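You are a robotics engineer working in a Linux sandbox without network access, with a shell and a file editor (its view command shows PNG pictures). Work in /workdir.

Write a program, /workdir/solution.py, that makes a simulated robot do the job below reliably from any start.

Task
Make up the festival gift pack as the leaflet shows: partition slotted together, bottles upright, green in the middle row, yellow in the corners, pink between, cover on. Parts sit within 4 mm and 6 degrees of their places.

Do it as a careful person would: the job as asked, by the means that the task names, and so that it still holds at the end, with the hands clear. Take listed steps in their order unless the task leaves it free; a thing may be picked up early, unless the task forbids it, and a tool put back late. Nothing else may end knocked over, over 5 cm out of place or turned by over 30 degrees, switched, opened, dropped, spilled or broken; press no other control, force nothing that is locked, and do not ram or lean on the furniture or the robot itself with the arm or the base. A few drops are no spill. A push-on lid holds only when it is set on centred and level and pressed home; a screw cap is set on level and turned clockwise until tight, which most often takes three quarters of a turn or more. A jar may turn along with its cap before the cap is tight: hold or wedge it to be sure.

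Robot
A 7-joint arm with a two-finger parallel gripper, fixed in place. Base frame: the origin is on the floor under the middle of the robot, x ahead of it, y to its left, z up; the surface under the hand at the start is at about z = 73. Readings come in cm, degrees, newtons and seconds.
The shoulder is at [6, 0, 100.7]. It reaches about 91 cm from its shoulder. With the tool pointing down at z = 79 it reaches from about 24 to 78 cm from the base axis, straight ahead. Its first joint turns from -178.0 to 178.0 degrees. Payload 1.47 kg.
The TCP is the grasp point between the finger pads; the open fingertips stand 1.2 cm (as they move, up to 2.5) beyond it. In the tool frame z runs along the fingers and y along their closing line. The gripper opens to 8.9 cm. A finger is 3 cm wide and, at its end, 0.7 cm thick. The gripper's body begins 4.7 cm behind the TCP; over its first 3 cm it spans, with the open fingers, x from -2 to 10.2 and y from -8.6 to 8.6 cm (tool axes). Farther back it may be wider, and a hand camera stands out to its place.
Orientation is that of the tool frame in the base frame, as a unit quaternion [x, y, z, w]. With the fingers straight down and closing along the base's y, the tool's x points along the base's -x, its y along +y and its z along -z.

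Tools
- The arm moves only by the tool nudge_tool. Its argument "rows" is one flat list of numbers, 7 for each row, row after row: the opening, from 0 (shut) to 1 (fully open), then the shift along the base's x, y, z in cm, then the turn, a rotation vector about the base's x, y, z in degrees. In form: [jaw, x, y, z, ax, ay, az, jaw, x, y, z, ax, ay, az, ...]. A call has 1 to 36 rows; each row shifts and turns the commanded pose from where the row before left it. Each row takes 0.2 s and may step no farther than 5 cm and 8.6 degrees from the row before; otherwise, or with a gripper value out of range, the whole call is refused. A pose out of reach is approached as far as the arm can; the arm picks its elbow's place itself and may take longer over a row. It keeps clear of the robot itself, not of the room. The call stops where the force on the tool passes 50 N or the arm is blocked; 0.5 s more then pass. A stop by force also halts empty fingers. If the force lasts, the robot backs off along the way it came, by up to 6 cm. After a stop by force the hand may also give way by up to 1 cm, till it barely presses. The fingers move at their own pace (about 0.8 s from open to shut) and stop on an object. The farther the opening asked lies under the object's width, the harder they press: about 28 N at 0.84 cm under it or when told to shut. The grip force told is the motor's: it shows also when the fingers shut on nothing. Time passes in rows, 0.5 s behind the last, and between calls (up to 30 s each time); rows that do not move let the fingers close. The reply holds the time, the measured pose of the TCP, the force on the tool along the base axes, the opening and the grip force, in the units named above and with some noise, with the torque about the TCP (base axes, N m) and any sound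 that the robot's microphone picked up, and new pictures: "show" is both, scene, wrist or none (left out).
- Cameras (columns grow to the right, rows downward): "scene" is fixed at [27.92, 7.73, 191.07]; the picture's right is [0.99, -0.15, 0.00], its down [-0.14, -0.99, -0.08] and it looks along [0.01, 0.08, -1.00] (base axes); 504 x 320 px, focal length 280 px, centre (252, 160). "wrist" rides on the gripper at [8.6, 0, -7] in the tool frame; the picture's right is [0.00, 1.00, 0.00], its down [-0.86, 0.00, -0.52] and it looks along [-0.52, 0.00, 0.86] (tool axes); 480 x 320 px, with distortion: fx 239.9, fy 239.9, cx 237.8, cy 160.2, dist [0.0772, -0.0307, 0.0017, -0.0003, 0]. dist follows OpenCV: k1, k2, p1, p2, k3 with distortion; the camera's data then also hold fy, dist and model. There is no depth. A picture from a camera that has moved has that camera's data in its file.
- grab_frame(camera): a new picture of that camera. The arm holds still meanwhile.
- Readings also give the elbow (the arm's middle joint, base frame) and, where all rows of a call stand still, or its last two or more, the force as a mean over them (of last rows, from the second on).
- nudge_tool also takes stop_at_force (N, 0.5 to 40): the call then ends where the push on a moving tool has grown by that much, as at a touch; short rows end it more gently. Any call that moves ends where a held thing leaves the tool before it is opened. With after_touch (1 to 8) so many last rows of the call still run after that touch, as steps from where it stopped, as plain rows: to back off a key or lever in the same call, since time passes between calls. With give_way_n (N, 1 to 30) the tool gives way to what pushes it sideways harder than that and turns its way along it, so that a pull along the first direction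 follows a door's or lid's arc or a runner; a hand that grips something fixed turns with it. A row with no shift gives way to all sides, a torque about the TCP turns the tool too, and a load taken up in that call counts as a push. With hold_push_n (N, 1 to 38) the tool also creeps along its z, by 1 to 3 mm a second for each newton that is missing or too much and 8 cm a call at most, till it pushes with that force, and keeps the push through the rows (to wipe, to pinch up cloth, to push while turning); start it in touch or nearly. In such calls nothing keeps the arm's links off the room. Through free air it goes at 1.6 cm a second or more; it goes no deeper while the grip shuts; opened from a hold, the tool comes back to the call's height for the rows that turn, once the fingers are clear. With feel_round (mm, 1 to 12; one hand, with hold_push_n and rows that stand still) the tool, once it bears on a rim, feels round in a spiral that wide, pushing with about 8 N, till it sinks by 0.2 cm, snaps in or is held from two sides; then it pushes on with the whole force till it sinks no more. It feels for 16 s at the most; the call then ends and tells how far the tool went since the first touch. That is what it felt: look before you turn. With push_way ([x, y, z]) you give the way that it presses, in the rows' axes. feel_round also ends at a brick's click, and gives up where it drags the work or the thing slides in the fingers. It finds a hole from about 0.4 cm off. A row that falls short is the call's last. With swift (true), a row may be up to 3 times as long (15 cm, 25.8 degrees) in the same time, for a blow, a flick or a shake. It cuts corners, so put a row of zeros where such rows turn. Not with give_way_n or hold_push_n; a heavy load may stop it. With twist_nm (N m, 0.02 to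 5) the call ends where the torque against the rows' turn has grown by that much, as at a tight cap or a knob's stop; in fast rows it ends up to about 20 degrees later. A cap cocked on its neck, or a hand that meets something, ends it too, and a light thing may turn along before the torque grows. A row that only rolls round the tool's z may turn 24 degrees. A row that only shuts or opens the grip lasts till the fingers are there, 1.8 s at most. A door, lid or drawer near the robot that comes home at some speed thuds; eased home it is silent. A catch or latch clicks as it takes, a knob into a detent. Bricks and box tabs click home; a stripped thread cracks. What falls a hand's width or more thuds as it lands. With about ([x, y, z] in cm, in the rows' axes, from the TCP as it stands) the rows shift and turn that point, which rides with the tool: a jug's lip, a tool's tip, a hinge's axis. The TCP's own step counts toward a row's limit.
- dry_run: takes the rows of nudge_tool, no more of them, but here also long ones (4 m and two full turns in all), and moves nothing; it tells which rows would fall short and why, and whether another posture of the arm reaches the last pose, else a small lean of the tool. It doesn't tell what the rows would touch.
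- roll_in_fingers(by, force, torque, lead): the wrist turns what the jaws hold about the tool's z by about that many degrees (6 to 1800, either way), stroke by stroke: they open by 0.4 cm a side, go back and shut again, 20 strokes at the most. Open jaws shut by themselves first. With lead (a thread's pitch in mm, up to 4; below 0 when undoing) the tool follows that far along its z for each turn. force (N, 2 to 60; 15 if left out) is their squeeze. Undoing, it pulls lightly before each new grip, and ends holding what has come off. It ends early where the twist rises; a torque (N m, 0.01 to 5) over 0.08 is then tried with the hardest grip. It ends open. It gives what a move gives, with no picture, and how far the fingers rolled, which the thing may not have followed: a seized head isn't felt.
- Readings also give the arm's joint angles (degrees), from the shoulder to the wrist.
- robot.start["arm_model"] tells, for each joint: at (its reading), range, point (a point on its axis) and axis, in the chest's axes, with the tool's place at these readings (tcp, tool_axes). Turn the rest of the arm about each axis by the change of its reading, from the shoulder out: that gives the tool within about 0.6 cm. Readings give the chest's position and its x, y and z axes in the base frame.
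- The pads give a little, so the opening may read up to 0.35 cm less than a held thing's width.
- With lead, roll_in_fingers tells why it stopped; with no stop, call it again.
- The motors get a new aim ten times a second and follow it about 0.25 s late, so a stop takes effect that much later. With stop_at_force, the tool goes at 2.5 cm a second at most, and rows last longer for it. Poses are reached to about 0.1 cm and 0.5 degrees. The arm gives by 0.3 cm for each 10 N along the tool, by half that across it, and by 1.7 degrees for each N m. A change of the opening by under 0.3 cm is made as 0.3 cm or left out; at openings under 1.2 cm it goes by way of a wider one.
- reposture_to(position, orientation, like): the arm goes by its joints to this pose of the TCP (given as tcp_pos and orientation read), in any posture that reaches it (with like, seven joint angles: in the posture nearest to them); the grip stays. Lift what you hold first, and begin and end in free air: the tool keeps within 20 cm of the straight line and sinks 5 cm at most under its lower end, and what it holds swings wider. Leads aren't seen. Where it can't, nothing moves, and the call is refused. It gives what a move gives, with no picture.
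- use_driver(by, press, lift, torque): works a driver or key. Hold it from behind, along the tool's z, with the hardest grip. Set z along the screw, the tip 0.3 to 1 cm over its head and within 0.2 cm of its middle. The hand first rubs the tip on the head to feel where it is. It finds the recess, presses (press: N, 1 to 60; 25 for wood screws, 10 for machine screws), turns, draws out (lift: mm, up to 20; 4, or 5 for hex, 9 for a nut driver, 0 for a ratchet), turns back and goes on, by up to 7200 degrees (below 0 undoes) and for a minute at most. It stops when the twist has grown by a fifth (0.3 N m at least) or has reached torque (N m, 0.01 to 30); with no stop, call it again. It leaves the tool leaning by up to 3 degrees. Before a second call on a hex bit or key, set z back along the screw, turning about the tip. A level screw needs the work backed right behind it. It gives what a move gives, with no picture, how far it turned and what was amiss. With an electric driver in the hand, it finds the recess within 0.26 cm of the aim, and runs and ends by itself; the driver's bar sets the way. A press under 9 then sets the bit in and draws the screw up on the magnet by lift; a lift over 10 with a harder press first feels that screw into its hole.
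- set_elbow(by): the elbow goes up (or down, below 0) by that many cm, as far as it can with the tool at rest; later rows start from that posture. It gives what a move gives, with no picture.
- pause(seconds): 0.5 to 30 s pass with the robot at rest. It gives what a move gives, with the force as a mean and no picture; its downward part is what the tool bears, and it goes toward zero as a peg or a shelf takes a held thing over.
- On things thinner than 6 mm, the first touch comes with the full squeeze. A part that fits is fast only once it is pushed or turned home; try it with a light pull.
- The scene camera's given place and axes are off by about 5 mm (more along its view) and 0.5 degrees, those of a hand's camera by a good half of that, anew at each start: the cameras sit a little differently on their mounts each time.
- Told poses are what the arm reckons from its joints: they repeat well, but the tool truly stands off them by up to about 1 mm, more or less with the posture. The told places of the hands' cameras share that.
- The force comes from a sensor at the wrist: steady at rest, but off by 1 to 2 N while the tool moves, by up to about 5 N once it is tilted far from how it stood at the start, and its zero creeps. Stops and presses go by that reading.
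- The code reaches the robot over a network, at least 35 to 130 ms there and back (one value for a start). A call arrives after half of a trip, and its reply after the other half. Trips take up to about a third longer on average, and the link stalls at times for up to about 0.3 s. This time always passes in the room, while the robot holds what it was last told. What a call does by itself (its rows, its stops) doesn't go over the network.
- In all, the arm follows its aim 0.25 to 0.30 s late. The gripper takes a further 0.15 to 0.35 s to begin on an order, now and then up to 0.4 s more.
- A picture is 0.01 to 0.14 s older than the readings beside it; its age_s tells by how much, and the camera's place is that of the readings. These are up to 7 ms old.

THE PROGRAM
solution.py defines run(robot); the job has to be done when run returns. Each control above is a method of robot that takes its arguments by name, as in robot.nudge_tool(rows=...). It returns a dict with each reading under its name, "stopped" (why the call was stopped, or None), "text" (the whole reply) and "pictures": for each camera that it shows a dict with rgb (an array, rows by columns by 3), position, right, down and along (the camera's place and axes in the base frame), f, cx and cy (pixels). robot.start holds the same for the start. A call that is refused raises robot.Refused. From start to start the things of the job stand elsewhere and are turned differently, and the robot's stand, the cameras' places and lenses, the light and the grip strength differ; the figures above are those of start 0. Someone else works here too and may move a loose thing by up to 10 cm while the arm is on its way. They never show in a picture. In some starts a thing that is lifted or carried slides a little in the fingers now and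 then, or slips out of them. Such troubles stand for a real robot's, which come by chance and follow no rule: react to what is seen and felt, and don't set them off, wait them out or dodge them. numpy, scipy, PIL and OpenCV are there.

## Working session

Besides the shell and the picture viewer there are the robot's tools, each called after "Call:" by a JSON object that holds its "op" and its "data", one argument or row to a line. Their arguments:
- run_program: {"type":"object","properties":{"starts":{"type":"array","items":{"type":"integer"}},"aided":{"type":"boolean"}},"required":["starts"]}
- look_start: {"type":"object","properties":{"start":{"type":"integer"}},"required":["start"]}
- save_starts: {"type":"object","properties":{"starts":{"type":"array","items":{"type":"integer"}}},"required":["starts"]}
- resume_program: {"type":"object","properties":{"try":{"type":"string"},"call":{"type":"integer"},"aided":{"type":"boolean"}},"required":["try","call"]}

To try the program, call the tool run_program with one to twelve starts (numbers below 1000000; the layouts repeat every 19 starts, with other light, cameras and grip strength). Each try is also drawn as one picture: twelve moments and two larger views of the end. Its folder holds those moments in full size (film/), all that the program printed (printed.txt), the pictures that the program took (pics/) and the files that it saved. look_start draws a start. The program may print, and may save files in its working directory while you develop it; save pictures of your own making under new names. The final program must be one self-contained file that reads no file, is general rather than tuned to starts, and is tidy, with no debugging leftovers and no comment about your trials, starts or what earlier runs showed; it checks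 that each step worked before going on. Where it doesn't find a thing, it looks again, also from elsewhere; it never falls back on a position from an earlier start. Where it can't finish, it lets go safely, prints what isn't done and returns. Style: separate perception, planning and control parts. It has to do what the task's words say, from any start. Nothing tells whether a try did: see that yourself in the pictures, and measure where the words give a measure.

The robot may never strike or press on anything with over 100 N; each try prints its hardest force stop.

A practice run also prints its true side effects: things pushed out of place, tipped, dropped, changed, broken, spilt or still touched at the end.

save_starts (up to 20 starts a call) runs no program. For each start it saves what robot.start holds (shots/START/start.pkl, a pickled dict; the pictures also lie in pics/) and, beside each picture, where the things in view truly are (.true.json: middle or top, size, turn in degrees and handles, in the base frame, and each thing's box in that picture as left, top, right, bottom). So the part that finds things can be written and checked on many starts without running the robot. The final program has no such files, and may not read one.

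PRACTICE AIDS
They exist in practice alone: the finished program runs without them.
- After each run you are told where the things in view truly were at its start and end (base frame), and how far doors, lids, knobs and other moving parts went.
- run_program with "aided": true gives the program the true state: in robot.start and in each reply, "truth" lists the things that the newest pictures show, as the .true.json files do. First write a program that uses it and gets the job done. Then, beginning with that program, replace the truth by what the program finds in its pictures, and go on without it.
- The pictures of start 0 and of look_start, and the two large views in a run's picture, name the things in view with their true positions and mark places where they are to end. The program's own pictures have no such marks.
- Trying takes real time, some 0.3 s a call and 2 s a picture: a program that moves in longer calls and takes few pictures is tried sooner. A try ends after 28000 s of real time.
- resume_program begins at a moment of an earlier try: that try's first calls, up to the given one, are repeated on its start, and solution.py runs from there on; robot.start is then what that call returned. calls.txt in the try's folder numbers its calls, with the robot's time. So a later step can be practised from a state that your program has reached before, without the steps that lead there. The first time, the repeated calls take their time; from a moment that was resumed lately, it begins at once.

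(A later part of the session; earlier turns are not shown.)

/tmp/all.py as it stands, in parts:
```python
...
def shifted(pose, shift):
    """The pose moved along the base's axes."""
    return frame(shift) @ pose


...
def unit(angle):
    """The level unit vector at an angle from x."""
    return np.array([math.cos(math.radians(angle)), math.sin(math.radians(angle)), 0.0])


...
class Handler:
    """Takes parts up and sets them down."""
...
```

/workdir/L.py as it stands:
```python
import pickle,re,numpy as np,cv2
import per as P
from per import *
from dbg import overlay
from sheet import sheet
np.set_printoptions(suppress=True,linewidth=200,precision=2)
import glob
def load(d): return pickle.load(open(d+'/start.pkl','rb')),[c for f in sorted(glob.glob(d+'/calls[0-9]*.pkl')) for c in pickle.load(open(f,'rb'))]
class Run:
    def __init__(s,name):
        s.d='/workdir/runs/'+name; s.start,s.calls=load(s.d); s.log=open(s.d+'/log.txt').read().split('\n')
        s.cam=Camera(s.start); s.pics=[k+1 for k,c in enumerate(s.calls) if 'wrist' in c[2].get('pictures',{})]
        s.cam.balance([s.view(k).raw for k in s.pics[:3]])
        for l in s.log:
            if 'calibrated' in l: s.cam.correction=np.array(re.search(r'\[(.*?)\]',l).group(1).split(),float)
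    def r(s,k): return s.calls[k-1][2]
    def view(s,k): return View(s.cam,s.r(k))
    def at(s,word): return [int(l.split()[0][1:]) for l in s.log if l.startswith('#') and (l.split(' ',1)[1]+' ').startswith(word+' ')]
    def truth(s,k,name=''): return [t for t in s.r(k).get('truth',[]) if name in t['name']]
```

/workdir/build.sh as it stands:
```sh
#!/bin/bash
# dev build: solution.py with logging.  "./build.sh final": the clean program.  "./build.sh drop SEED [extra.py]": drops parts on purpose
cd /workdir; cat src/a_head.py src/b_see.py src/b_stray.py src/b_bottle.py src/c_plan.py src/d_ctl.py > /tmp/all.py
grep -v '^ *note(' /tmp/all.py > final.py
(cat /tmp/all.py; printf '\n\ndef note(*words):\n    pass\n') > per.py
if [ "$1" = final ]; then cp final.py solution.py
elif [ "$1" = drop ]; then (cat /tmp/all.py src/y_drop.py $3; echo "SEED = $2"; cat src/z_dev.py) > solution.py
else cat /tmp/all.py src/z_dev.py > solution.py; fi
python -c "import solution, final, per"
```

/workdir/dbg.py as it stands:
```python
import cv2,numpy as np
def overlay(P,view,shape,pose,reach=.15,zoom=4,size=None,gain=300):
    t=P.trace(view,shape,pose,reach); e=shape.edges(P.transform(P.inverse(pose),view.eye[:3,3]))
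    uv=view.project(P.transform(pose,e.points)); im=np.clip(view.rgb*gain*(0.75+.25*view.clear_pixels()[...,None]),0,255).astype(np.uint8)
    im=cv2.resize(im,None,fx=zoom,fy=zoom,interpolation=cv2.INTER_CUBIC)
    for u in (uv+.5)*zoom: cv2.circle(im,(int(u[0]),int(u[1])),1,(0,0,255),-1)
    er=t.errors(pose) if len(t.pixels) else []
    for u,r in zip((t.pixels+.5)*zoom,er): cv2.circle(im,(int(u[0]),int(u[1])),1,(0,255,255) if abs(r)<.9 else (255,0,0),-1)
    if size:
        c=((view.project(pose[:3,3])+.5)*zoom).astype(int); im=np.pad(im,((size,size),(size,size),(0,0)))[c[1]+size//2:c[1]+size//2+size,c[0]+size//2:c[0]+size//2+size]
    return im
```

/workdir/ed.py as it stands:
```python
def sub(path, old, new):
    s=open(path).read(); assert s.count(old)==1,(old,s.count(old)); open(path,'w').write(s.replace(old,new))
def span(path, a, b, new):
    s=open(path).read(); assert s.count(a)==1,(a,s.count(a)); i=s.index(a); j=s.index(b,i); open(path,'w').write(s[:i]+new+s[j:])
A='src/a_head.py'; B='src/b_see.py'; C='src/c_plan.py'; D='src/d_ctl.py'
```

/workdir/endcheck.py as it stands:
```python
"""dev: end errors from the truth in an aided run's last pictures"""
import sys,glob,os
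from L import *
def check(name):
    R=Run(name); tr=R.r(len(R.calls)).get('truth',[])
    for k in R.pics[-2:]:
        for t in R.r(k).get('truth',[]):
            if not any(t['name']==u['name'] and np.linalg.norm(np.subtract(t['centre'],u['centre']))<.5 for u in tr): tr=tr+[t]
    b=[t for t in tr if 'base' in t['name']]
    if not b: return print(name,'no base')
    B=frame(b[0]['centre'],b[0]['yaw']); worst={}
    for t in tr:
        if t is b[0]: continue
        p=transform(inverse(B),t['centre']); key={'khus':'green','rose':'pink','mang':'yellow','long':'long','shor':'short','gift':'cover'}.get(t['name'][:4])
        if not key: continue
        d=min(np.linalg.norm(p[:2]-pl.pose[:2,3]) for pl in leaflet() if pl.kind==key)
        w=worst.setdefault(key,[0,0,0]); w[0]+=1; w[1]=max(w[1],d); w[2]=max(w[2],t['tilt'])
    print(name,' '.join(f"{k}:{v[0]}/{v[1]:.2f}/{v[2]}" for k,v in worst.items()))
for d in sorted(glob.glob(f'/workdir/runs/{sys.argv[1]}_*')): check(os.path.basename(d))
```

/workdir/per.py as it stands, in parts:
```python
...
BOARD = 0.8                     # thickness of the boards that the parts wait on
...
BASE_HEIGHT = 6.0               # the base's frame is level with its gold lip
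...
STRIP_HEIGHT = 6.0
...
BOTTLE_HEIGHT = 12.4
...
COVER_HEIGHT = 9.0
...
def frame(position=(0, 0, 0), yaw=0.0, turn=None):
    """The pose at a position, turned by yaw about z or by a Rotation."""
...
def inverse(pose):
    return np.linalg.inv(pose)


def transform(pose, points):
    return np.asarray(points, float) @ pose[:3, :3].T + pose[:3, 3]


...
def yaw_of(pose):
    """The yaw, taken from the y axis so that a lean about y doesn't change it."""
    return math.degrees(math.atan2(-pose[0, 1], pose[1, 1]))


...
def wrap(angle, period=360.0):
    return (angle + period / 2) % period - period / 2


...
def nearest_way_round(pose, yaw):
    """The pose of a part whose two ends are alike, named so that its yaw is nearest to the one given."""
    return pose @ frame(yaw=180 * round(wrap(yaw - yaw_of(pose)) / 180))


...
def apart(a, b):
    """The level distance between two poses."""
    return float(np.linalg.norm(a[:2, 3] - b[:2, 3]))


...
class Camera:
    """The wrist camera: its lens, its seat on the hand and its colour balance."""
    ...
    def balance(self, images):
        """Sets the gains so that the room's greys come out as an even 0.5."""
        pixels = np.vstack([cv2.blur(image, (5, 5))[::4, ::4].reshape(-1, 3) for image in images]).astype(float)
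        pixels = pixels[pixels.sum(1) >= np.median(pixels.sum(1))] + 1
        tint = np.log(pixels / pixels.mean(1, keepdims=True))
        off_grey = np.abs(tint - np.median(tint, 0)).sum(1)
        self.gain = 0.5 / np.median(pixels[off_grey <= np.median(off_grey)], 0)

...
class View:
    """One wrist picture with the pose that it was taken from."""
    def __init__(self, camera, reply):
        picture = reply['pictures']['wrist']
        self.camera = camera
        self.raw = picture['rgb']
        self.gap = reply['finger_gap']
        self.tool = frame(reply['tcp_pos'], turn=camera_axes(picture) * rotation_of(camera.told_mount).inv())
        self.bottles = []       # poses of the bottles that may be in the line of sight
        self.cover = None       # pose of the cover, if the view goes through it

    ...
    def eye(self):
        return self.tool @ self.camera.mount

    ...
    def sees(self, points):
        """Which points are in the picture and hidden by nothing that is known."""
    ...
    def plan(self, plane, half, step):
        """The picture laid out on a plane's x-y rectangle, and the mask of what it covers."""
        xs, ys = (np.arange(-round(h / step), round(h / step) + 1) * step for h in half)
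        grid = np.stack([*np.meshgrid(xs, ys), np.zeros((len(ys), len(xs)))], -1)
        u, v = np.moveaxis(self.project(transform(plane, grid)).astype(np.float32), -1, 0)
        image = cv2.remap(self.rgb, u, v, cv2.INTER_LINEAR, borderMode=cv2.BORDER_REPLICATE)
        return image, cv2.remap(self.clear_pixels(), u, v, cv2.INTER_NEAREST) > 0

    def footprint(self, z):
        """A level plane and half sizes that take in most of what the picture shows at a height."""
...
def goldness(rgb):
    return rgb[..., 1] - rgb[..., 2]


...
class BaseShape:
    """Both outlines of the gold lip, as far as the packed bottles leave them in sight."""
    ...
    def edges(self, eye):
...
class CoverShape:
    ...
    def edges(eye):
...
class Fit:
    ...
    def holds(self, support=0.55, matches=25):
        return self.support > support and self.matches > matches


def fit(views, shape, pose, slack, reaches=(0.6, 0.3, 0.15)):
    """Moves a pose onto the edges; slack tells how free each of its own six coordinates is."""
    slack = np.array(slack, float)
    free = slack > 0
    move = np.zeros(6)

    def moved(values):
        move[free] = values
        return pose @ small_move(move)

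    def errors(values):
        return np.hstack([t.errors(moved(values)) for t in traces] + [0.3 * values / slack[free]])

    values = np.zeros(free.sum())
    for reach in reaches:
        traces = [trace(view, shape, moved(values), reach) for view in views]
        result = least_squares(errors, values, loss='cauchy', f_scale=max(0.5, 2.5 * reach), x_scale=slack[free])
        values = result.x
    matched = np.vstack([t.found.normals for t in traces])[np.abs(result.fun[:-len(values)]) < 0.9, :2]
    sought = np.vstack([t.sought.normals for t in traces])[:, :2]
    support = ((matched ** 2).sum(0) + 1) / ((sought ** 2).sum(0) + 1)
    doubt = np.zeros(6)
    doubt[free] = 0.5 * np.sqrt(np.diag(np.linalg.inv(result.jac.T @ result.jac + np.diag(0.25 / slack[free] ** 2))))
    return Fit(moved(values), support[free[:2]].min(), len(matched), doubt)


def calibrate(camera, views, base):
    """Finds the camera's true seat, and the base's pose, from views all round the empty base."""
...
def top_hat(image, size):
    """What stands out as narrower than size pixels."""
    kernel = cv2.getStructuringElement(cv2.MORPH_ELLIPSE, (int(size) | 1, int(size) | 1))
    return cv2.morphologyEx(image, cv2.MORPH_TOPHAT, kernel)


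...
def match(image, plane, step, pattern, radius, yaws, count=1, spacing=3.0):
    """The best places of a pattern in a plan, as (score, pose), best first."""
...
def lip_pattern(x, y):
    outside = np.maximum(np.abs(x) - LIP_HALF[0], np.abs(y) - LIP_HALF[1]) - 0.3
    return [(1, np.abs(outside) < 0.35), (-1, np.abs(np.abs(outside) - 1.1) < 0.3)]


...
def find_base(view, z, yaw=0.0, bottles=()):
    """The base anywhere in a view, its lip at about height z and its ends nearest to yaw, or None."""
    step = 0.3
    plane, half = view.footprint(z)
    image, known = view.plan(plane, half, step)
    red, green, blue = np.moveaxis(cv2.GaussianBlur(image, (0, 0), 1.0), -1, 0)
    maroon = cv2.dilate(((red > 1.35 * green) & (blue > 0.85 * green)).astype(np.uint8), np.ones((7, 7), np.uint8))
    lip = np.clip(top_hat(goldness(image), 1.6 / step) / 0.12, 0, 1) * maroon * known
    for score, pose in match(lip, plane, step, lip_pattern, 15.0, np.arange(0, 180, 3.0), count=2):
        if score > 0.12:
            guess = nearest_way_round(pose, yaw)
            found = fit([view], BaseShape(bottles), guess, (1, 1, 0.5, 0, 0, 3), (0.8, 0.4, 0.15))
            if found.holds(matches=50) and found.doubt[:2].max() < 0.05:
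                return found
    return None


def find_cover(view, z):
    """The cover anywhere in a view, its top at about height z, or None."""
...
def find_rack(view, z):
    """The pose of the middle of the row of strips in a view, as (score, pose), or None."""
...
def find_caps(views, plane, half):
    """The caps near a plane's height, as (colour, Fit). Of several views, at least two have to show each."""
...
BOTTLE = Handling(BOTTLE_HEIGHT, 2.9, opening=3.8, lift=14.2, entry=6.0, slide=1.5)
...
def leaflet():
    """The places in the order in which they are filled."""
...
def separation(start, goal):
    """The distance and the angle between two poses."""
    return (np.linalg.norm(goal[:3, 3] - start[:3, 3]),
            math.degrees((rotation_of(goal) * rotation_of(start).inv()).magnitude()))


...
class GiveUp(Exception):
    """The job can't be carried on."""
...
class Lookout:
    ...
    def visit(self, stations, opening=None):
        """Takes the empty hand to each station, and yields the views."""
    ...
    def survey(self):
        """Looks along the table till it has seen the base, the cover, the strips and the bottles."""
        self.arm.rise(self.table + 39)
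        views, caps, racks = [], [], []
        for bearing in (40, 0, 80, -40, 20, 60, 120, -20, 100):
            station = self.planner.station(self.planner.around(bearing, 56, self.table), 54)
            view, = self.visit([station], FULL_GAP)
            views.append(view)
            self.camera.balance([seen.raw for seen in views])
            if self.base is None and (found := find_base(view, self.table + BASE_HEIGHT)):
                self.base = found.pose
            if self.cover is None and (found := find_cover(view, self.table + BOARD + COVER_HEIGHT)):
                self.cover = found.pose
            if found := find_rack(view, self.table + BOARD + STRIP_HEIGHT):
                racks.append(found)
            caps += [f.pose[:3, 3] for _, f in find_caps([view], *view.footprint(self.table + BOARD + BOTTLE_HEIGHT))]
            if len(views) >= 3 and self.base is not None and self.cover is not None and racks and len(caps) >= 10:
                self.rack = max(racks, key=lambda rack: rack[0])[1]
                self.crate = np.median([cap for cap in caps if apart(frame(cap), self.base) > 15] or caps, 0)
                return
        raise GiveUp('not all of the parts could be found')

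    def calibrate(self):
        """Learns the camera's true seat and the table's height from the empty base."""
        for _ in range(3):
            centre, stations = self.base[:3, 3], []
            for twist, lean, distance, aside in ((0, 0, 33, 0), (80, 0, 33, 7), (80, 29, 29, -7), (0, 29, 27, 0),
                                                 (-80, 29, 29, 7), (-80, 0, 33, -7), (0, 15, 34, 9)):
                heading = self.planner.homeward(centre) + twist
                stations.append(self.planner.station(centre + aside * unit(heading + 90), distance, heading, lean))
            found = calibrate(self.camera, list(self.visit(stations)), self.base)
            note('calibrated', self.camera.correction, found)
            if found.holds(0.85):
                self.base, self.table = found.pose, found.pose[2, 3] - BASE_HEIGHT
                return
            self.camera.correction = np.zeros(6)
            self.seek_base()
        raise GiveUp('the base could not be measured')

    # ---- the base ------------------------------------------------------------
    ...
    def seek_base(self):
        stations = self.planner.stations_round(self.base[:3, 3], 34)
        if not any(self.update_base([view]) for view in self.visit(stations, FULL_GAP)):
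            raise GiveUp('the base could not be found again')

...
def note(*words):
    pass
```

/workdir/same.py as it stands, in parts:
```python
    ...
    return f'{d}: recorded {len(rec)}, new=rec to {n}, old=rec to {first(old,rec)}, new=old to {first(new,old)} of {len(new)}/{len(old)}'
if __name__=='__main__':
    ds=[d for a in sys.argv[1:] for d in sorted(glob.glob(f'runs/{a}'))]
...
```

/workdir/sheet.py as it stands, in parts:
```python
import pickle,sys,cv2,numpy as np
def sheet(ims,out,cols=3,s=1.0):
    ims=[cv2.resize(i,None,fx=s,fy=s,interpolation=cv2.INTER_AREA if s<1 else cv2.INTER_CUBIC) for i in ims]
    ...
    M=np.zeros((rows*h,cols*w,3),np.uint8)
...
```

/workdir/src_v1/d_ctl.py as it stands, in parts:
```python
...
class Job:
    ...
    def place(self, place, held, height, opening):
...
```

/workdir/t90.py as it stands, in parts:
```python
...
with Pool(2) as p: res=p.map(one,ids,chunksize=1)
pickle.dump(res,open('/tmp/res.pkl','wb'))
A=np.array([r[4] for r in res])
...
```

```bash
cd /workdir && cat > e_tmp.py <<'E'
from ed import *
sub(B,"return [(1, np.abs(outside) < 0.35), (-1, np.abs(np.abs(outside) - 1.1) < 0.3)]","return [(1, np.abs(outside) < 0.7), (-1, np.abs(np.abs(outside) - 1.9) < 0.4)]")
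sub(B,"""    for score, pose in match(lip, plane, step, lip_pattern, 15.0, np.arange(0, 180, 3.0), count=2):
        if score > 0.12:
            guess = nearest_way_round(pose, yaw)
            found = fit([view], BaseShape(bottles), guess, (1, 1, 0.5, 0, 0, 3), (0.8, 0.4, 0.15))
            if found.holds(matches=50) and found.doubt[:2].max() < 0.05:
                return found
    return None
""","""    guesses = match(lip, plane, step, lip_pattern, 16.8, np.arange(0, 180, 3.0), count=3)
    fits = [fit([view], BaseShape(bottles), nearest_way_round(pose, yaw), (1, 1, 0.5, 0, 0, 3), (0.8, 0.4, 0.15))
            for score, pose in guesses if score > 0.08]
    return best_of(found for found in fits if found.holds(matches=50) and found.doubt[:2].max() < 0.05)
""")
sub(B,"""def fit(views, shape, pose,""","""def best_of(fits):
    \"\"\"The fit that the pictures bear out best, or None.\"\"\"
    return max(filter(None, fits), key=lambda found: found.support * found.matches, default=None)


def fit(views, shape, pose,""")
sub(D,"""        views, caps, racks = [], [], []
""","""        views, caps, racks, base = [], [], [], None
""")
sub(D,"""            if self.base is None and (found := find_base(view, self.table + BASE_HEIGHT)):
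                self.base = found.pose
""","""            base = best_of([base, find_base(view, self.table + BASE_HEIGHT)])
""")
sub(D,"""            if len(views) >= 3 and self.base is not None and self.cover is not None and racks and len(caps) >= 10:
                self.rack = max(racks, key=lambda rack: rack[0])[1]
""","""            if len(views) >= 3 and base and self.cover is not None and racks and len(caps) >= 10:
                self.base, self.rack = base.pose, max(racks, key=lambda rack: rack[0])[1]
""")
sub(D,"""            found = calibrate(self.camera, list(self.visit(stations)), self.base)
            note('calibrated', self.camera.correction, found)
            if found.holds(0.85):
                self.base, self.table = found.pose, found.pose[2, 3] - BASE_HEIGHT
                return
            self.camera.correction = np.zeros(6)
            self.seek_base()
        raise GiveUp('the base could not be measured')
""","""            views = list(self.visit(stations))
            found = calibrate(self.camera, views, self.base)
            note('calibrated', self.camera.correction, found)
            if found.holds(least):
                self.base, self.table = found.pose, found.pose[2, 3] - BASE_HEIGHT
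                return
            self.camera.correction = np.zeros(6)
            if found := best_of(find_base(view, self.table + BASE_HEIGHT) for view in views[-4:]):
                self.base = found.pose
            else:
                self.survey()
        raise GiveUp('the base could not be measured')
""")
sub(D,"""        \"\"\"Learns the camera's true seat and the table's height from the empty base.\"\"\"
        for _ in range(3):
""","""        \"\"\"Learns the camera's true seat and the table's height from the empty base, wherever that now is.\"\"\"
        for least in (0.85, 0.8, 0.7, 0.7):
""")
E
python e_tmp.py && ./build.sh && cat > t_base.py <<'E'
import sys,pickle,time
from L import *
from multiprocessing import Pool
DS=pickle.load(open('ds.pkl','rb'))
def job(n):
    o=DS[n]; cam=Camera(o['start']); ns=len(o['replies'])-7
    views=[View(cam,r) for r in o['replies']]; base=None; covers=[]; racks=[]; caps=[]; wrong=0
    true=frame(o['pos'],o['yaw'])
    for i,v in enumerate(views[:ns]):
        cam.balance([q.raw for q in views[:i+1]])
        f=find_base(v,79.0); base=best_of([base,f])
        if f and not(apart(f.pose,true)<1.5 and abs(wrap(yaw_of(f.pose)-o['yaw'],180))<3): wrong+=1
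        c=find_cover(v,73+BOARD+COVER_HEIGHT); covers.append(c and (round(c.support,2),c.pose[:3,3].round(1).tolist(),round(wrap(yaw_of(c.pose),180))))
        r=find_rack(v,73+BOARD+STRIP_HEIGHT); racks.append(r and (round(r[0],2),r[1][:2,3].round(1).tolist()))
        caps.append(len(find_caps([v], *v.footprint(73 + BOARD + BOTTLE_HEIGHT))))
    f=calibrate(cam,views[ns:],base.pose)
    return dict(n=n,wrong=wrong,base=(round(base.support,2),base.matches,round(apart(base.pose,true),2)),cal=round(f.support,2),dc=np.abs(cam.correction-o['corr']).max(),z=f.pose[2,3],covers=covers,racks=racks,caps=caps)
if __name__=='__main__':
    with Pool(2) as p: res=p.map(job,sorted(DS))
    pickle.dump(res,open('/tmp/res.pkl','wb'))
    print('wrong',[r['n'] for r in res if r['wrong']])
    print('base',sorted((r['base'],r['n']) for r in res)[:5], max(r['base'][2] for r in res))
    print('cal',sorted((r['cal'],r['n']) for r in res)[:8]); print('dc',sorted((round(r['dc'],2),r['n']) for r in res)[-8:])
    print('z',sorted((round(r['z'],2),r['n']) for r in res)[-4:],sorted((round(r['z'],2),r['n']) for r in res)[:4])
    print('cover first',sorted((next(c for c in r['covers'] if c)[0],r['n']) for r in res)[:8])
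    for r in res:
        cs=[c for c in r['covers'] if c]
        if any(np.linalg.norm(np.subtract(c[1],cs[0][1]))>2 or abs(wrap(c[2]-cs[0][2],180))>5 for c in cs): print(r['n'],cs)
        cs=[c for c in r['racks'] if c]
        if any(np.linalg.norm(np.subtract(c[1],cs[0][1]))>3 for c in cs): print('rack',r['n'],cs)
    print('rack best',sorted((max(c[0] for c in r['racks'] if c),r['n']) for r in res)[:8])
    print('caps',sorted((sum(r['caps']),r['n']) for r in res)[:8])
E
time python t_base.py
```

```text
wrong []
base [((np.float64(0.73), 185, 0.14), 48), ((np.float64(0.81), 175, 0.16), 46), ((np.float64(0.84), 188, 0.59), 76), ((np.float64(0.85), 235, 0.16), 26), ((np.float64(0.87), 180, 0.35), 56)] 0.65
cal [(np.float64(0.87), 84), (np.float64(0.89), 42), (np.float64(0.9), 68), (np.float64(0.9), 74), (np.float64(0.9), 90), (np.float64(0.91), 9), (np.float64(0.91), 10), (np.float64(0.91), 45)]
dc [(np.float64(0.0), 86), (np.float64(0.0), 87), (np.float64(0.0), 88), (np.float64(0.0), 89), (np.float64(0.0), 90), (np.float64(0.0), 91), (np.float64(0.0), 108), (np.float64(0.87), 85)]
z [(np.float64(79.21), 68), (np.float64(79.23), 71), (np.float64(79.27), 37), (np.float64(79.29), 46)] [(np.float64(79.01), 86), (np.float64(79.02), 33), (np.float64(79.02), 34), (np.float64(79.03), 79)]
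cover first [(np.float64(0.91), 9), (np.float64(0.93), 49), (np.float64(0.94), 23), (np.float64(0.98), 15), (np.float64(0.98), 45), (np.float64(0.98), 47), (np.float64(0.98), 64), (np.float64(0.99), 26)]
rack 16 [(0.58, [17.3, 61.0]), (0.83, [14.5, 64.4])]
rack 35 [(0.59, [17.1, 60.9]), (0.82, [14.5, 63.8])]
rack 54 [(0.55, [17.3, 61.4]), (0.81, [14.2, 64.3])]
rack best [(0.72, 46), (0.72, 86), (0.75, 63), (0.76, 15), (0.76, 23), (0.76, 27), (0.76, 60), (0.77, 5)]
caps [(10, 65), (12, 27), (13, 84), (14, 8), (15, 46), (16, 2), (16, 90), (17, 14)]
real	3m17.773s
user	6m14.645s
sys	0m10.713s
```

```bash
cd /workdir && cat > t_base2.py <<'E'
import sys,types
from L import *
from multiprocessing import Pool
old=types.ModuleType('old'); sys.modules['old']=old
exec(compile(''.join(open(f'src_v6a/{n}.py').read() for n in 'a_head b_see'.split()),'o','exec'),old.__dict__)
def job(name):
    R=Run(name); out=[]
    cells=[p for p in leaflet() if p.handling is BOTTLE]
    npk=0; seen=set()
    for l in R.log:
        if not l.startswith('#'): continue
        w=l.split(); k=int(w[0][1:])
        if w[1]=='cells': npk=int(w[2])
        if w[1]=='base' and k not in seen and 'wrist' in R.r(k).get('pictures',{}):
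            seen.add(k)
            if len(seen)%2: continue
            m=re.search(r'\[\[(.*?)\] yaw (\S+) .*sup (\S+)',l); 
            if float(m.group(3))<0.5: continue
            true=frame(np.array(m.group(1).split(),float),float(m.group(2)))
            v=R.view(k); bt=[c.pose for c in cells[:npk]]
            res=[]
            for F in (old.find_base,find_base):
                f=F(v,true[2,3],yaw_of(true),bt)
                res.append(0 if f is None else 1 if apart(f.pose,true)<0.5 and separation(f.pose,true)[1]<3 else -1)
            out.append((npk,v.gap>8,*res))
    return out
if __name__=='__main__':
    with Pool(2) as p: res=sum(p.map(job,[f'063_start{n}' for n in (82,83,84,86,87,88,89,90)]),[])
    from collections import Counter
    for lo,hi in ((0,1),(1,5),(5,9),(9,13)):
        for g in (True,False): print(lo,hi,'empty hand' if g else 'loaded',Counter((r[2],r[3]) for r in res if lo<=r[0]<hi and r[1]==g))
E
time python t_base2.py; python endcheck.py 063
```

```text
0 1 empty hand Counter({(1, 1): 46, (0, 1): 2})
0 1 loaded Counter()
1 5 empty hand Counter({(1, 1): 41, (0, 0): 5, (1, 0): 4, (-1, 1): 1, (0, 1): 1})
1 5 loaded Counter({(1, 1): 5, (0, 0): 4})
5 9 empty hand Counter({(0, 0): 16, (1, 1): 4, (0, 1): 2})
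5 9 loaded Counter({(0, 0): 7, (0, 1): 1})
9 13 empty hand Counter({(1, 1): 3, (0, 0): 2, (1, 0): 1})
9 13 loaded Counter({(0, 0): 5})
063_start82 cover:1/0.10/0 long:2/0.19/0 short:3/0.14/0 yellow:3/0.19/0 pink:2/0.10/0 green:4/0.12/0
063_start83 cover:1/0.10/0 long:2/0.12/0 short:3/0.09/0 yellow:3/0.15/0 pink:2/0.11/0 green:4/0.12/0
063_start84 cover:1/0.10/0 long:2/0.08/0 short:3/0.11/0 yellow:3/0.18/0 pink:2/0.10/0 green:4/0.17/0
063_start85 cover:1/32.76/0 long:2/29.54/0 short:3/24.70/0 yellow:3/21.29/0 pink:2/35.96/0 green:4/21.02/0
063_start86 cover:1/0.10/0 long:2/0.08/0 short:3/0.14/0 yellow:3/0.20/0 pink:2/0.08/0 green:4/0.13/0
063_start87 cover:1/0.10/0 long:2/0.12/0 short:3/0.19/0 yellow:3/0.13/0 pink:2/0.24/0 green:4/0.09/0
063_start88 cover:1/0.10/0 long:2/0.08/0 short:3/0.06/0 yellow:3/0.12/0 pink:2/0.08/0 green:4/0.12/0
063_start89 cover:1/0.10/0 long:2/0.15/0 short:3/0.11/0 yellow:3/0.18/0 pink:2/0.08/0 green:4/0.13/0
063_start90 cover:1/0.14/0 long:2/0.06/0 short:3/0.08/0 yellow:3/0.21/0 pink:2/0.09/0 green:4/0.11/0
063_start91 cover:1/0.14/0 long:2/0.02/0 short:3/0.10/1 yellow:3/0.34/0 pink:2/0.14/0 green:4/0.11/0
real	0m26.401s
user	0m50.411s
sys	0m0.537s
```

```bash
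cd /workdir && grep -h -r "no longer where\|could not be found" runs/*/printed.txt | sed 's/^[^:]*: //' | sort | uniq -c; grep -l "no longer where" runs/*/printed.txt | tr '\n' ' '; echo; cat > t_base3.py <<'E'
from L import *
cells=[p for p in leaflet() if p.handling is BOTTLE]
ims=[]
for name in ('063_start82','063_start86','063_start88'):
    R=Run(name); npk=0; seen=set()
    for l in R.log:
        if not l.startswith('#'): continue
        w=l.split(); k=int(w[0][1:])
        if w[1]=='cells': npk=int(w[2])
        if w[1]=='base' and k not in seen and 'wrist' in R.r(k).get('pictures',{}) and npk>=5 and R.r(k)['finger_gap']>8:
            seen.add(k)
            m=re.search(r'\[\[(.*?)\] yaw (\S+) .*sup (\S+)',l); 
            true=frame(np.array(m.group(1).split(),float),float(m.group(2)))
            view=R.view(k); bt=[c.pose for c in cells[:npk]]; z=true[2,3]
            step = 0.3
            plane, half = view.footprint(z)
            image, known = view.plan(plane, half, step)
            red, green, blue = np.moveaxis(cv2.GaussianBlur(image, (0, 0), 1.0), -1, 0)
            maroon = cv2.dilate(((red > 1.35 * green) & (blue > 0.85 * green)).astype(np.uint8), np.ones((7, 7), np.uint8))
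            lip = np.clip(top_hat(goldness(image), 1.6 / step) / 0.12, 0, 1) * maroon * known
            c=match(lip, plane, step, lip_pattern, 16.8, np.arange(0, 180, 3.0), count=8)
            ok=[apart(p,true)<1.5 and abs(wrap(yaw_of(p)-yaw_of(true),180))<6 for s,p in c]
            rank=ok.index(True) if any(ok) else -1
            f=fit([view], BaseShape(bt), nearest_way_round(c[rank][1], yaw_of(true)), (1, 1, 0.5, 0, 0, 3), (0.8, 0.4, 0.15))
            print(name,k,npk,'rank',rank,round(c[rank][0],2),round(c[0][0],2),round(f.support,2),f.matches,f.doubt[:3],round(apart(f.pose,true),2))
            if len(ims)<8 and len(seen)%2: ims.append(np.hstack([np.clip(image*255,0,255).astype(np.uint8),np.repeat((lip*255).astype(np.uint8)[...,None],3,2)]))
W=max(i.shape[1] for i in ims);H=max(i.shape[0] for i in ims)
ims=[np.pad(i,((0,H-i.shape[0]),(0,W-i.shape[1]),(0,0))) for i in ims]
cv2.imwrite('v/a.png',np.vstack([np.hstack(ims[k:k+3]) for k in (0,3)])[...,::-1])
E
python t_base3.py
```

```text
      1 the base could not be found again.
     23 the bottle is no longer where it was
      1 the cover could not be found again.
     11 the strip is no longer where it was
runs/015_start2/printed.txt runs/016_start16/printed.txt runs/018_start21/printed.txt runs/023_start33/printed.txt runs/023_start39/printed.txt runs/027_start3/printed.txt runs/028_start11/printed.txt runs/033_start48/printed.txt runs/040_start52/printed.txt runs/042_start1/printed.txt runs/042_start7/printed.txt runs/042_start9/printed.txt runs/044_start5/printed.txt 
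063_start82 339 5 rank 2 0.06 0.07 0.09 96 [0.04 0.01 0.04] 1.01
063_start82 355 6 rank 2 0.08 0.08 0.13 87 [0.05 0.01 0.04] 1.62
063_start82 372 9 rank 1 0.07 0.07 0.72 112 [0.01 0.01 0.04] 0.03
063_start82 388 8 rank 5 0.03 0.04 0.29 84 [0.07 0.01 0.04] 1.11
063_start82 391 10 rank 2 0.06 0.07 0.89 101 [0.02 0.01 0.05] 0.08
063_start86 321 5 rank 0 0.15 0.15 0.64 106 [0.01 0.01 0.06] 0.06
063_start86 353 5 rank 6 0.03 0.05 0.47 102 [0.02 0.01 0.03] 0.03
063_start86 369 8 rank 0 0.17 0.17 0.77 87 [0.02 0.01 0.05] 0.04
063_start86 386 5 rank 1 0.15 0.15 0.49 90 [0.02 0.01 0.05] 0.04
063_start86 389 5 rank 1 0.1 0.1 0.07 92 [0.06 0.01 0.06] 0.98
063_start86 392 11 rank 0 0.17 0.17 0.91 108 [0.01 0.01 0.04] 0.03
063_start88 339 5 rank 3 0.07 0.08 0.57 130 [0.01 0.01 0.03] 0.04
063_start88 355 8 rank 2 0.08 0.08 0.66 94 [0.02 0.01 0.04] 0.02
063_start88 371 8 rank 0 0.13 0.13 0.64 99 [0.02 0.01 0.05] 0.04
063_start88 387 6 rank 1 0.12 0.13 0.17 82 [0.04 0.02 0.05] 1.11
063_start88 390 9 rank 2 0.07 0.08 0.77 103 [0.02 0.01 0.04] 0.11
063_start88 393 11 rank -1 0.05 0.08 0.23 30 [0.05 0.05 0.14] 8.88
```

View /workdir/v/a.png

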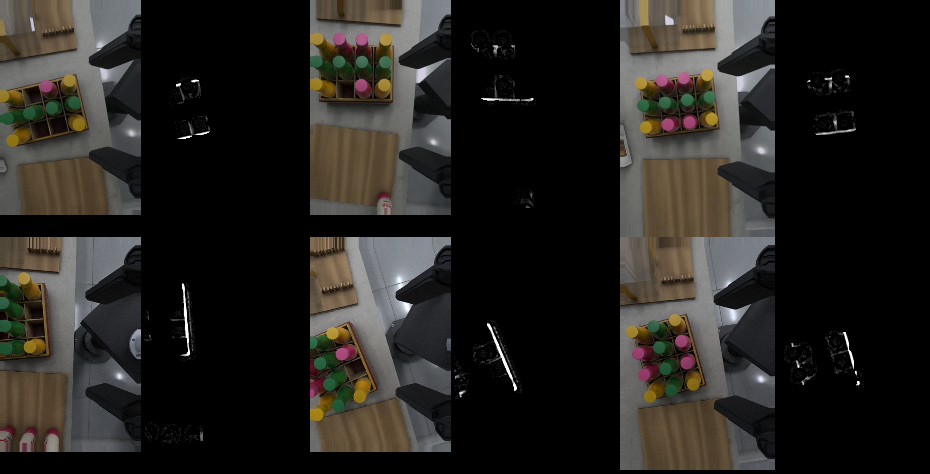

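```bash
cd /workdir && cat > t_base3.py <<'E'
from L import *
from multiprocessing import Pool
cells=[p for p in leaflet() if p.handling is BOTTLE]
def fb(view,z,yaw,bottles,w,count):
    step = 0.3
    plane, half = view.footprint(z)
    image, known = view.plan(plane, half, step)
    red, green, blue = np.moveaxis(cv2.GaussianBlur(image, (0, 0), 1.0), -1, 0)
    maroon = cv2.dilate(((red > 1.35 * green) & (blue > 0.85 * green)).astype(np.uint8), np.ones((7, 7), np.uint8))
    lip = np.clip(top_hat(goldness(image), 1.6 / step) / 0.12, 0, 1) * (w+(1-w)*maroon).astype(np.float32) * known
    guesses = match(lip, plane, step, lip_pattern, 16.8, np.arange(0, 180, 3.0), count=count)
    fits = [fit([view], BaseShape(bottles), nearest_way_round(pose, yaw), (1, 1, 0.5, 0, 0, 3), (0.8, 0.4, 0.15))
            for score, pose in guesses if score > 0.06]
    return best_of(found for found in fits if found.holds(matches=50) and found.doubt[:2].max() < 0.05)
V=((0,3),(0.6,3),(1,3),(1,6))
def job(name):
    R=Run(name); out=[]; seen=set(); base=None
    for l in R.log:
        if not l.startswith('#'): continue
        w=l.split(); k=int(w[0][1:])
        if w[1]=='cells' and 'wrist' in R.r(k).get('pictures',{}):
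            npk=max(int(w[2]),int(w[3]))
            for j in (k-1,k):
                if 'wrist' not in R.r(j).get('pictures',{}): continue
                v=R.view(j); bt=[c.pose for c in cells[:npk]]; res=[]
                for a in V:
                    f=fb(v,true[2,3],yaw_of(true),bt,*a)
                    res.append(0 if f is None else 1 if apart(f.pose,true)<0.5 and separation(f.pose,true)[1]<3 else -1)
                out.append((npk,res))
        if w[1]=='base':
            m=re.search(r'\[\[(.*?)\] yaw (\S+) .*sup (\S+)',l); 
            if float(m.group(3))>0.5: true=frame(np.array(m.group(1).split(),float),float(m.group(2)))
    return out
if __name__=='__main__':
    with Pool(2) as p: res=sum(p.map(job,[f'063_start{n}' for n in (82,83,84,86,87,88,89,90)]),[])
    from collections import Counter
    for lo,hi in ((1,5),(5,9),(9,13)):
        print(lo,hi,[dict(Counter(r[1][k] for r in res if lo<=r[0]<hi)) for k in range(len(V))])
E
time python t_base3.py; grep -n "def stations_round" -A12 src/c_plan.py; grep -n "def leaflet" -A22 src/c_plan.py
```

```text
1 5 [{1: 80}, {1: 80}, {1: 80}, {1: 80}]
5 9 [{1: 45, 0: 26, -1: 1}, {1: 72}, {1: 72}, {1: 72}]
9 13 [{0: 39, 1: 34, -1: 1}, {1: 73, 0: 1}, {1: 73, 0: 1}, {1: 73, 0: 1}]
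352:    def stations_round(self, point, distance, heading=None):
353-        """Stations for a search: straight over a point, then farther off and on all sides."""
354-        turned = frame(point, self.bearing(point))
355-        return [self.station(transform(turned, (outward, aside, 0)), distance + farther, heading)
356-                for outward, aside, farther in ((0, 0, 0), (0, 7, 2), (0, -7, 2), (-9, 0, 8),
357-                                                (0, 15, 12), (9, 0, 12), (0, -15, 12))]
358-
359-    def stations_aslant(self, point, heading=None):
360-        """Stations that show a point from above and aslant from four sides."""
361-        return [self.station(point, 30, heading, lean, roll)
362-                for lean, roll in ((UPRIGHT_CAMERA, 0), (22, 27), (0, 0), (22, -27), (52, 0))]
363-
364-    def stations_over_base(self, over, base):
93:def leaflet():
94-    """The places in the order in which they are filled."""
95-    def strips(kind, spots, yaw):
96-        return [Place(kind, frame((x * PITCH, y * PITCH, STRIP_HEIGHT - BASE_DEPTH), yaw)) for x, y in spots]
97-
98-    def bottles(colour, columns, rows):
99-        return [Place(colour, frame((x * PITCH, y * PITCH, BOTTLE_HEIGHT - BASE_DEPTH))) for y in rows for x in columns]
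100-
101-    return (strips('long', [(0, 0.5), (0, -0.5)], 0)
102-            + strips('short', [(0, 0), (1, 0), (-1, 0)], 90)
103-            + bottles('green', (-0.5, 0.5, -1.5, 1.5), (0,))
104-            + bottles('yellow', (-1.5, 1.5), (1, -1))
105-            + bottles('pink', (-0.5, 0.5), (1, -1))
106-            + [COVER_PLACE])
107-
108-
109-# =============================================================================
110-# Planning: poses and paths of the hand
111-# =============================================================================
112-TRAVEL_HEIGHT = 25.0            # of the empty hand, over the table
113-MARGIN = 0.15                   # between the hand and what it passes
114-UPRIGHT_CAMERA = 29.0           # the lean at which the camera looks straight down
115-LEANS = range(-24, 25, 8)       # with which a strip can be held
real	1m46.841s
user	3m21.774s
sys	0m3.059s
```

```bash
cd /workdir && cat > e_tmp.py <<'E'
from ed import *
sub(B,"""    red, green, blue = np.moveaxis(cv2.GaussianBlur(image, (0, 0), 1.0), -1, 0)
    maroon = cv2.dilate(((red > 1.35 * green) & (blue > 0.85 * green)).astype(np.uint8), np.ones((7, 7), np.uint8))
    lip = np.clip(top_hat(goldness(image), 1.6 / step) / 0.12, 0, 1) * maroon * known
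""","""    lip = np.clip(top_hat(goldness(image), 1.6 / step) / 0.12, 0, 1) * known
""")
sub(B,"np.arange(0, 180, 3.0), count=3)","np.arange(0, 180, 3.0), count=4)")
E
python e_tmp.py && ./build.sh && cat > t_base4.py <<'E'
import sys,pickle,time
from L import *
from multiprocessing import Pool
DS=pickle.load(open('ds.pkl','rb'))
def job(n):
    o=DS[n]; cam=Camera(o['start']); ns=len(o['replies'])-7; out=[]
    true=frame(o['pos'],o['yaw'])
    views=[View(cam,r) for r in o['replies']+o['later'][::2]]
    for i,v in enumerate(views):
        cam.balance([q.raw for q in views[:min(i+1,ns)]])
        e=BaseShape([]).edges(transform(inverse(true),v.eye[:3,3])); vis=v.sees(transform(true,e.points)).mean()
        f=find_base(v,79.0)
        k=0 if f is None else 1 if apart(f.pose,true)<1.5 and abs(wrap(yaw_of(f.pose)-o['yaw'],180))<3 else -1
        out.append((n,i,round(vis,2),k,f and (round(f.support,2),f.matches,f.pose[:3,3])))
    return out
if __name__=='__main__':
    with Pool(2) as p: res=sum(p.map(job,sorted(DS)),[])
    from collections import Counter
    for lo,hi in((0.9,1.01),(0.6,0.9),(0.3,0.6),(0,0.3)): print(lo,Counter(r[3] for r in res if lo<=r[2]<hi))
    for r in res:
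        if r[3]<0 or r[3]==0 and r[2]>0.8: print(r)
E
time python t_base4.py
```

```text
0.9 Counter({1: 610})
0.6 Counter({1: 239, 0: 4})
0.3 Counter({0: 22, 1: 14})
0 Counter({0: 267, 1: 2})
real	2m24.592s
user	4m40.771s
sys	0m4.394s
```

```bash
cd /workdir && cat src/z_dev.py && cp -r src src_v6b && cat > src/x_base.py <<'E'


# ---- development: pretends that the base was moved
_put = Handler.put
_count = [0]
def _put2(self, place):
    _count[0] += 1
    if _count[0] in (2, 6, 12, 19, 22):
        k = _count[0]
        self.lookout.base = shifted(self.lookout.base, 9 * unit(100 * k)) @ frame(yaw=15 if k % 4 else -15)
        note('PRETEND', place.name)
    return _put(self, place)
Handler.put = _put2
E
cat /tmp/all.py src/x_base.py src/z_dev.py > solution.py && python -c "import solution"
```

```text
# ---- development wrapper ----
import pickle, traceback
np.set_printoptions(suppress=True, linewidth=220, precision=2)
_LOG = []; _CALLS = []
def _fmt(w):
    if isinstance(w, Fit):
        return f"[{w.pose[:3,3]} yaw {yaw_of(w.pose):.1f} tilt {tilt_of(w.pose):.1f} sup {w.support:.2f} n {w.matches} sd {np.round(w.doubt,3)}]"
    if isinstance(w, np.ndarray) and w.shape == (4, 4):
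        return f"<{w[:3,3]} yaw {yaw_of(w):.1f} tilt {tilt_of(w):.1f}>"
    if isinstance(w, (float, np.floating)): return f"{w:.2f}"
    if isinstance(w, (list, tuple)): return '(' + ' '.join(_fmt(x) for x in w) + ')'
    return str(w)
def note(*words):
    _LOG.append(f"#{len(_CALLS)} " + ' '.join(_fmt(w) for w in words))
class _Spy:
    def __init__(s, robot): s._r = robot; s.start = robot.start; s.Refused = robot.Refused
    def __getattr__(s, name):
        f = getattr(s._r, name)
        def g(**k):
            try: r = f(**k)
            except s.Refused as e:
                _LOG.append(f"   REFUSED {name} {e}"); raise
            _CALLS.append((name, k, r))
            extra = [l for l in r['text'].split('\n') if l.split(':')[0] not in ('time_s','tcp_pos','orientation','wrist_force','torque','finger_gap','gripper_force','joint angles','elbow','chest position','chest axes','mean force',"joints allow a turn about the tool's z of")]
            extra=[e for e in extra if 'changed by as much' not in e and 'stops so far' not in e]
            if extra or r['stopped'] and 'changed by as much' not in r['stopped']: _LOG.append(f"   #{len(_CALLS)} t={r['time_s']} {r['tcp_pos']} gap {r['finger_gap']} stop={(r['stopped'] or '')[:60]} {[e[:150] for e in extra if not e.startswith('stopped in row')]}")
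            return r
        return g
_run = run
def run(robot):
    try: _run(_Spy(robot))
    except Exception: 
        _LOG.append(traceback.format_exc()); print(traceback.format_exc()[-600:])
    open('log.txt', 'w').write('\n'.join(_LOG) + '\n')
    pickle.dump(robot.start, open('start.pkl', 'wb'))
    for k in range(0, len(_CALLS), 100): pickle.dump(_CALLS[k:k + 100], open(f'calls{k // 100:02d}.pkl', 'wb'))
```

Call:
{"op": "run_program", "data": {
  "starts": [85,92,93],
  "aided": true
}}

```text
start 85: the program ran to its end; ended at 933 s after 416 calls; force stops 0; side effects: none; picture: runs/064_start85/film.png
truly, at the start (base frame, cm): gift pack base middle [28.6, 41.9, 76.0], turned -51.0 degrees; gift pack cover middle [16.9, 72.5, 79.5], turned -42.0 degrees; long partition strip middle [8.1, 62.8, 76.8], turned -42.0 degrees; long partition strip middle [9.7, 64.5, 76.8], turned -42.0 degrees; short partition strip middle [3.5, 57.7, 76.8], turned -42.0 degrees; short partition strip middle [5.0, 59.4, 76.8], turned -42.0 degrees; short partition strip middle [6.6, 61.1, 76.8], turned -42.0 degrees; mango sherbet bottle middle [44.5, 17.3, 80.0], turned 74.0 degrees; rose sherbet bottle middle [49.9, 9.5, 80.0], turned 9.0 degrees; rose sherbet bottle middle [55.5, 17.3, 80.0], turned 47.0 degrees; mango sherbet bottle middle [49.7, 22.8, 80.0], turned 56.0 degrees; khus sherbet bottle middle [38.7, 22.8, 80.0], turned 20.0 degrees; khus sherbet bottle middle [43.9, 28.3, 80.0], turned 65.0 degrees; khus sherbet bottle middle [49.1, 33.8, 80.0], turned 47.0 degrees; khus sherbet bottle middle [54.3, 39.4, 80.0], turned 29.0 degrees; mango sherbet bottle middle [54.9, 28.3, 80.0], turned 38.0 degrees
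truly, at the end (base frame, cm): gift pack base middle [28.5, 41.9, 76.0], turned -51.0 degrees; gift pack cover middle [28.5, 41.9, 83.7], turned -51.0 degrees; long partition strip middle [26.5, 40.3, 76.8], turned -51.0 degrees; short partition strip middle [31.9, 37.8, 76.8], turned -141.0 degrees; short partition strip middle [25.2, 46.1, 76.8], turned -141.0 degrees; mango sherbet bottle middle [37.6, 39.0, 80.0], turned 100.0 degrees; rose sherbet bottle middle [22.7, 40.7, 80.0], turned 63.0 degrees; rose sherbet bottle middle [31.0, 47.3, 80.0], turned 89.0 degrees; mango sherbet bottle middle [27.6, 51.4, 80.0], turned 95.0 degrees; khus sherbet bottle middle [30.2, 39.8, 80.0], turned 44.0 degrees; khus sherbet bottle middle [26.9, 44.0, 80.0], turned 79.0 degrees; khus sherbet bottle middle [23.6, 48.2, 80.0], turned 78.0 degrees; khus sherbet bottle middle [33.5, 35.6, 80.0], turned 42.0 degrees; mango sherbet bottle middle [19.5, 44.7, 80.0], turned 103.0 degrees; rose sherbet bottle middle [34.3, 43.1, 80.0], turned 63.0 degrees; rose sherbet bottle middle [26.1, 36.4, 80.0], turned 110.0 degrees
The gift pack is made up.

start 92: the program ran to its end; ended at 1010 s after 443 calls; force stops 0; side effects: none; picture: runs/064_start92/film.png
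truly, at the start (base frame, cm): gift pack base middle [41.6, 45.8, 76.0], turned -127.0 degrees; gift pack cover middle [25.9, 74.5, 79.5], turned -48.0 degrees; long partition strip middle [16.1, 65.8, 76.8], turned -48.0 degrees; long partition strip middle [17.8, 67.3, 76.8], turned -48.0 degrees; short partition strip middle [10.9, 61.2, 76.8], turned -48.0 degrees; short partition strip middle [12.7, 62.7, 76.8], turned -48.0 degrees; short partition strip middle [14.4, 64.2, 76.8], turned -48.0 degrees; mango sherbet bottle middle [53.6, 21.4, 80.0], turned 58.0 degrees; rose sherbet bottle middle [57.6, 13.1, 80.0], turned -70.0 degrees; rose sherbet bottle middle [64.3, 18.5, 80.0], turned 31.0 degrees; mango sherbet bottle middle [60.1, 25.3, 80.0], turned 40.0 degrees; khus sherbet bottle middle [49.5, 28.2, 80.0], turned 4.0 degrees; khus sherbet bottle middle [55.9, 32.2, 80.0], turned 49.0 degrees; khus sherbet bottle middle [62.4, 36.1, 80.0], turned 31.0 degrees; khus sherbet bottle middle [68.9, 40.1, 80.0], turned 13.0 degrees; mango sherbet bottle middle [66.6, 29.3, 80.0], turned 22.0 degrees
truly, at the end (base frame, cm): gift pack base middle [41.7, 45.8, 76.0], turned -128.0 degrees; gift pack cover middle [41.6, 45.7, 83.7], turned -127.0 degrees; long partition strip middle [43.7, 44.2, 76.8], turned -128.0 degrees; short partition strip middle [44.8, 50.0, 76.8], turned 142.0 degrees; short partition strip middle [38.4, 41.6, 76.8], turned 142.0 degrees; mango sherbet bottle middle [32.5, 42.6, 80.0], turned 92.0 degrees; rose sherbet bottle middle [39.1, 51.1, 80.0], turned -27.0 degrees; rose sherbet bottle middle [35.9, 46.9, 80.0], turned 72.0 degrees; mango sherbet bottle middle [42.3, 55.2, 80.0], turned 70.0 degrees; khus sherbet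 bottle middle [40.0, 43.6, 80.0], turned 6.0 degrees; khus sherbet bottle middle [43.3, 47.9, 80.0], turned 70.0 degrees; khus sherbet bottle middle [36.8, 39.5, 80.0], turned 50.0 degrees; khus sherbet bottle middle [46.4, 52.0, 80.0], turned 29.0 degrees; mango sherbet bottle middle [41.0, 36.1, 80.0], turned 69.0 degrees; rose sherbet bottle middle [44.2, 40.4, 80.0], turned 41.0 degrees; rose sherbet bottle middle [47.4, 44.6, 80.0], turned 85.0 degrees
short strip: the part slipped out of the fingers
The gift pack is made up.

start 93: the program ran to its end; ended at 1127 s after 513 calls; force stops 0; side effects: none; picture: runs/064_start93/film.png
truly, at the start (base frame, cm): gift pack base middle [36.9, 33.9, 76.0], turned -78.0 degrees; gift pack cover middle [18.6, 62.2, 79.5], turned -41.0 degrees; long partition strip middle [9.9, 52.4, 76.8], turned -41.0 degrees; long partition strip middle [11.4, 54.1, 76.8], turned -41.0 degrees; short partition strip middle [5.4, 47.2, 76.8], turned -41.0 degrees; short partition strip middle [6.9, 48.9, 76.8], turned -41.0 degrees; short partition strip middle [8.4, 50.6, 76.8], turned -41.0 degrees; mango sherbet bottle middle [51.8, -1.1, 80.0], turned 116.0 degrees; rose sherbet bottle middle [57.9, -4.8, 80.0], turned 67.0 degrees; rose sherbet bottle middle [62.9, 0.9, 80.0], turned 49.0 degrees; mango sherbet bottle middle [55.8, 6.8, 80.0], turned -118.0 degrees; khus sherbet bottle middle [45.8, 5.6, 80.0], turned 22.0 degrees; khus sherbet bottle middle [50.7, 11.3, 80.0], turned 67.0 degrees; khus sherbet bottle middle [55.7, 17.1, 80.0], turned 49.0 degrees; khus sherbet bottle middle [60.6, 22.9, 80.0], turned 31.0 degrees; mango sherbet bottle middle [61.7, 11.9, 80.0], turned 40.0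 degrees
truly, at the end (base frame, cm): gift pack base middle [36.9, 33.9, 76.0], turned -77.0 degrees; gift pack cover middle [36.8, 34.0, 83.7], turned -77.0 degrees; long partition strip middle [34.3, 33.4, 76.8], turned -77.0 degrees; short partition strip middle [36.8, 33.9, 76.8], turned -167.0 degrees; short partition strip middle [38.0, 28.7, 76.8], turned -167.0 degrees; short partition strip middle [35.7, 39.1, 76.8], turned -167.0 degrees; mango sherbet bottle middle [33.4, 25.0, 80.0], turned 159.0 degrees; rose sherbet bottle middle [32.3, 30.1, 80.0], turned 121.0 degrees; rose sherbet bottle middle [42.7, 32.6, 80.0], turned 88.0 degrees; mango sherbet bottle middle [40.3, 42.8, 80.0], turned -71.0 degrees; khus sherbet bottle middle [38.6, 26.1, 80.0], turned 53.0 degrees; khus sherbet bottle middle [35.2, 41.7, 80.0], turned 109.0 degrees; khus sherbet bottle middle [36.2, 36.4, 80.0], turned 64.0 degrees; khus sherbet bottle middle [37.5, 31.4, 80.0], turned 54.0 degrees; mango sherbet bottle middle [43.8, 27.3, 80.0], turned 64.0 degrees; rose sherbet bottle middle [31.1, 35.3, 80.0], turned 154.0 degrees
cover: the part does not go into its place
cover: the part slipped out of the fingers
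The gift pack is made up.
```

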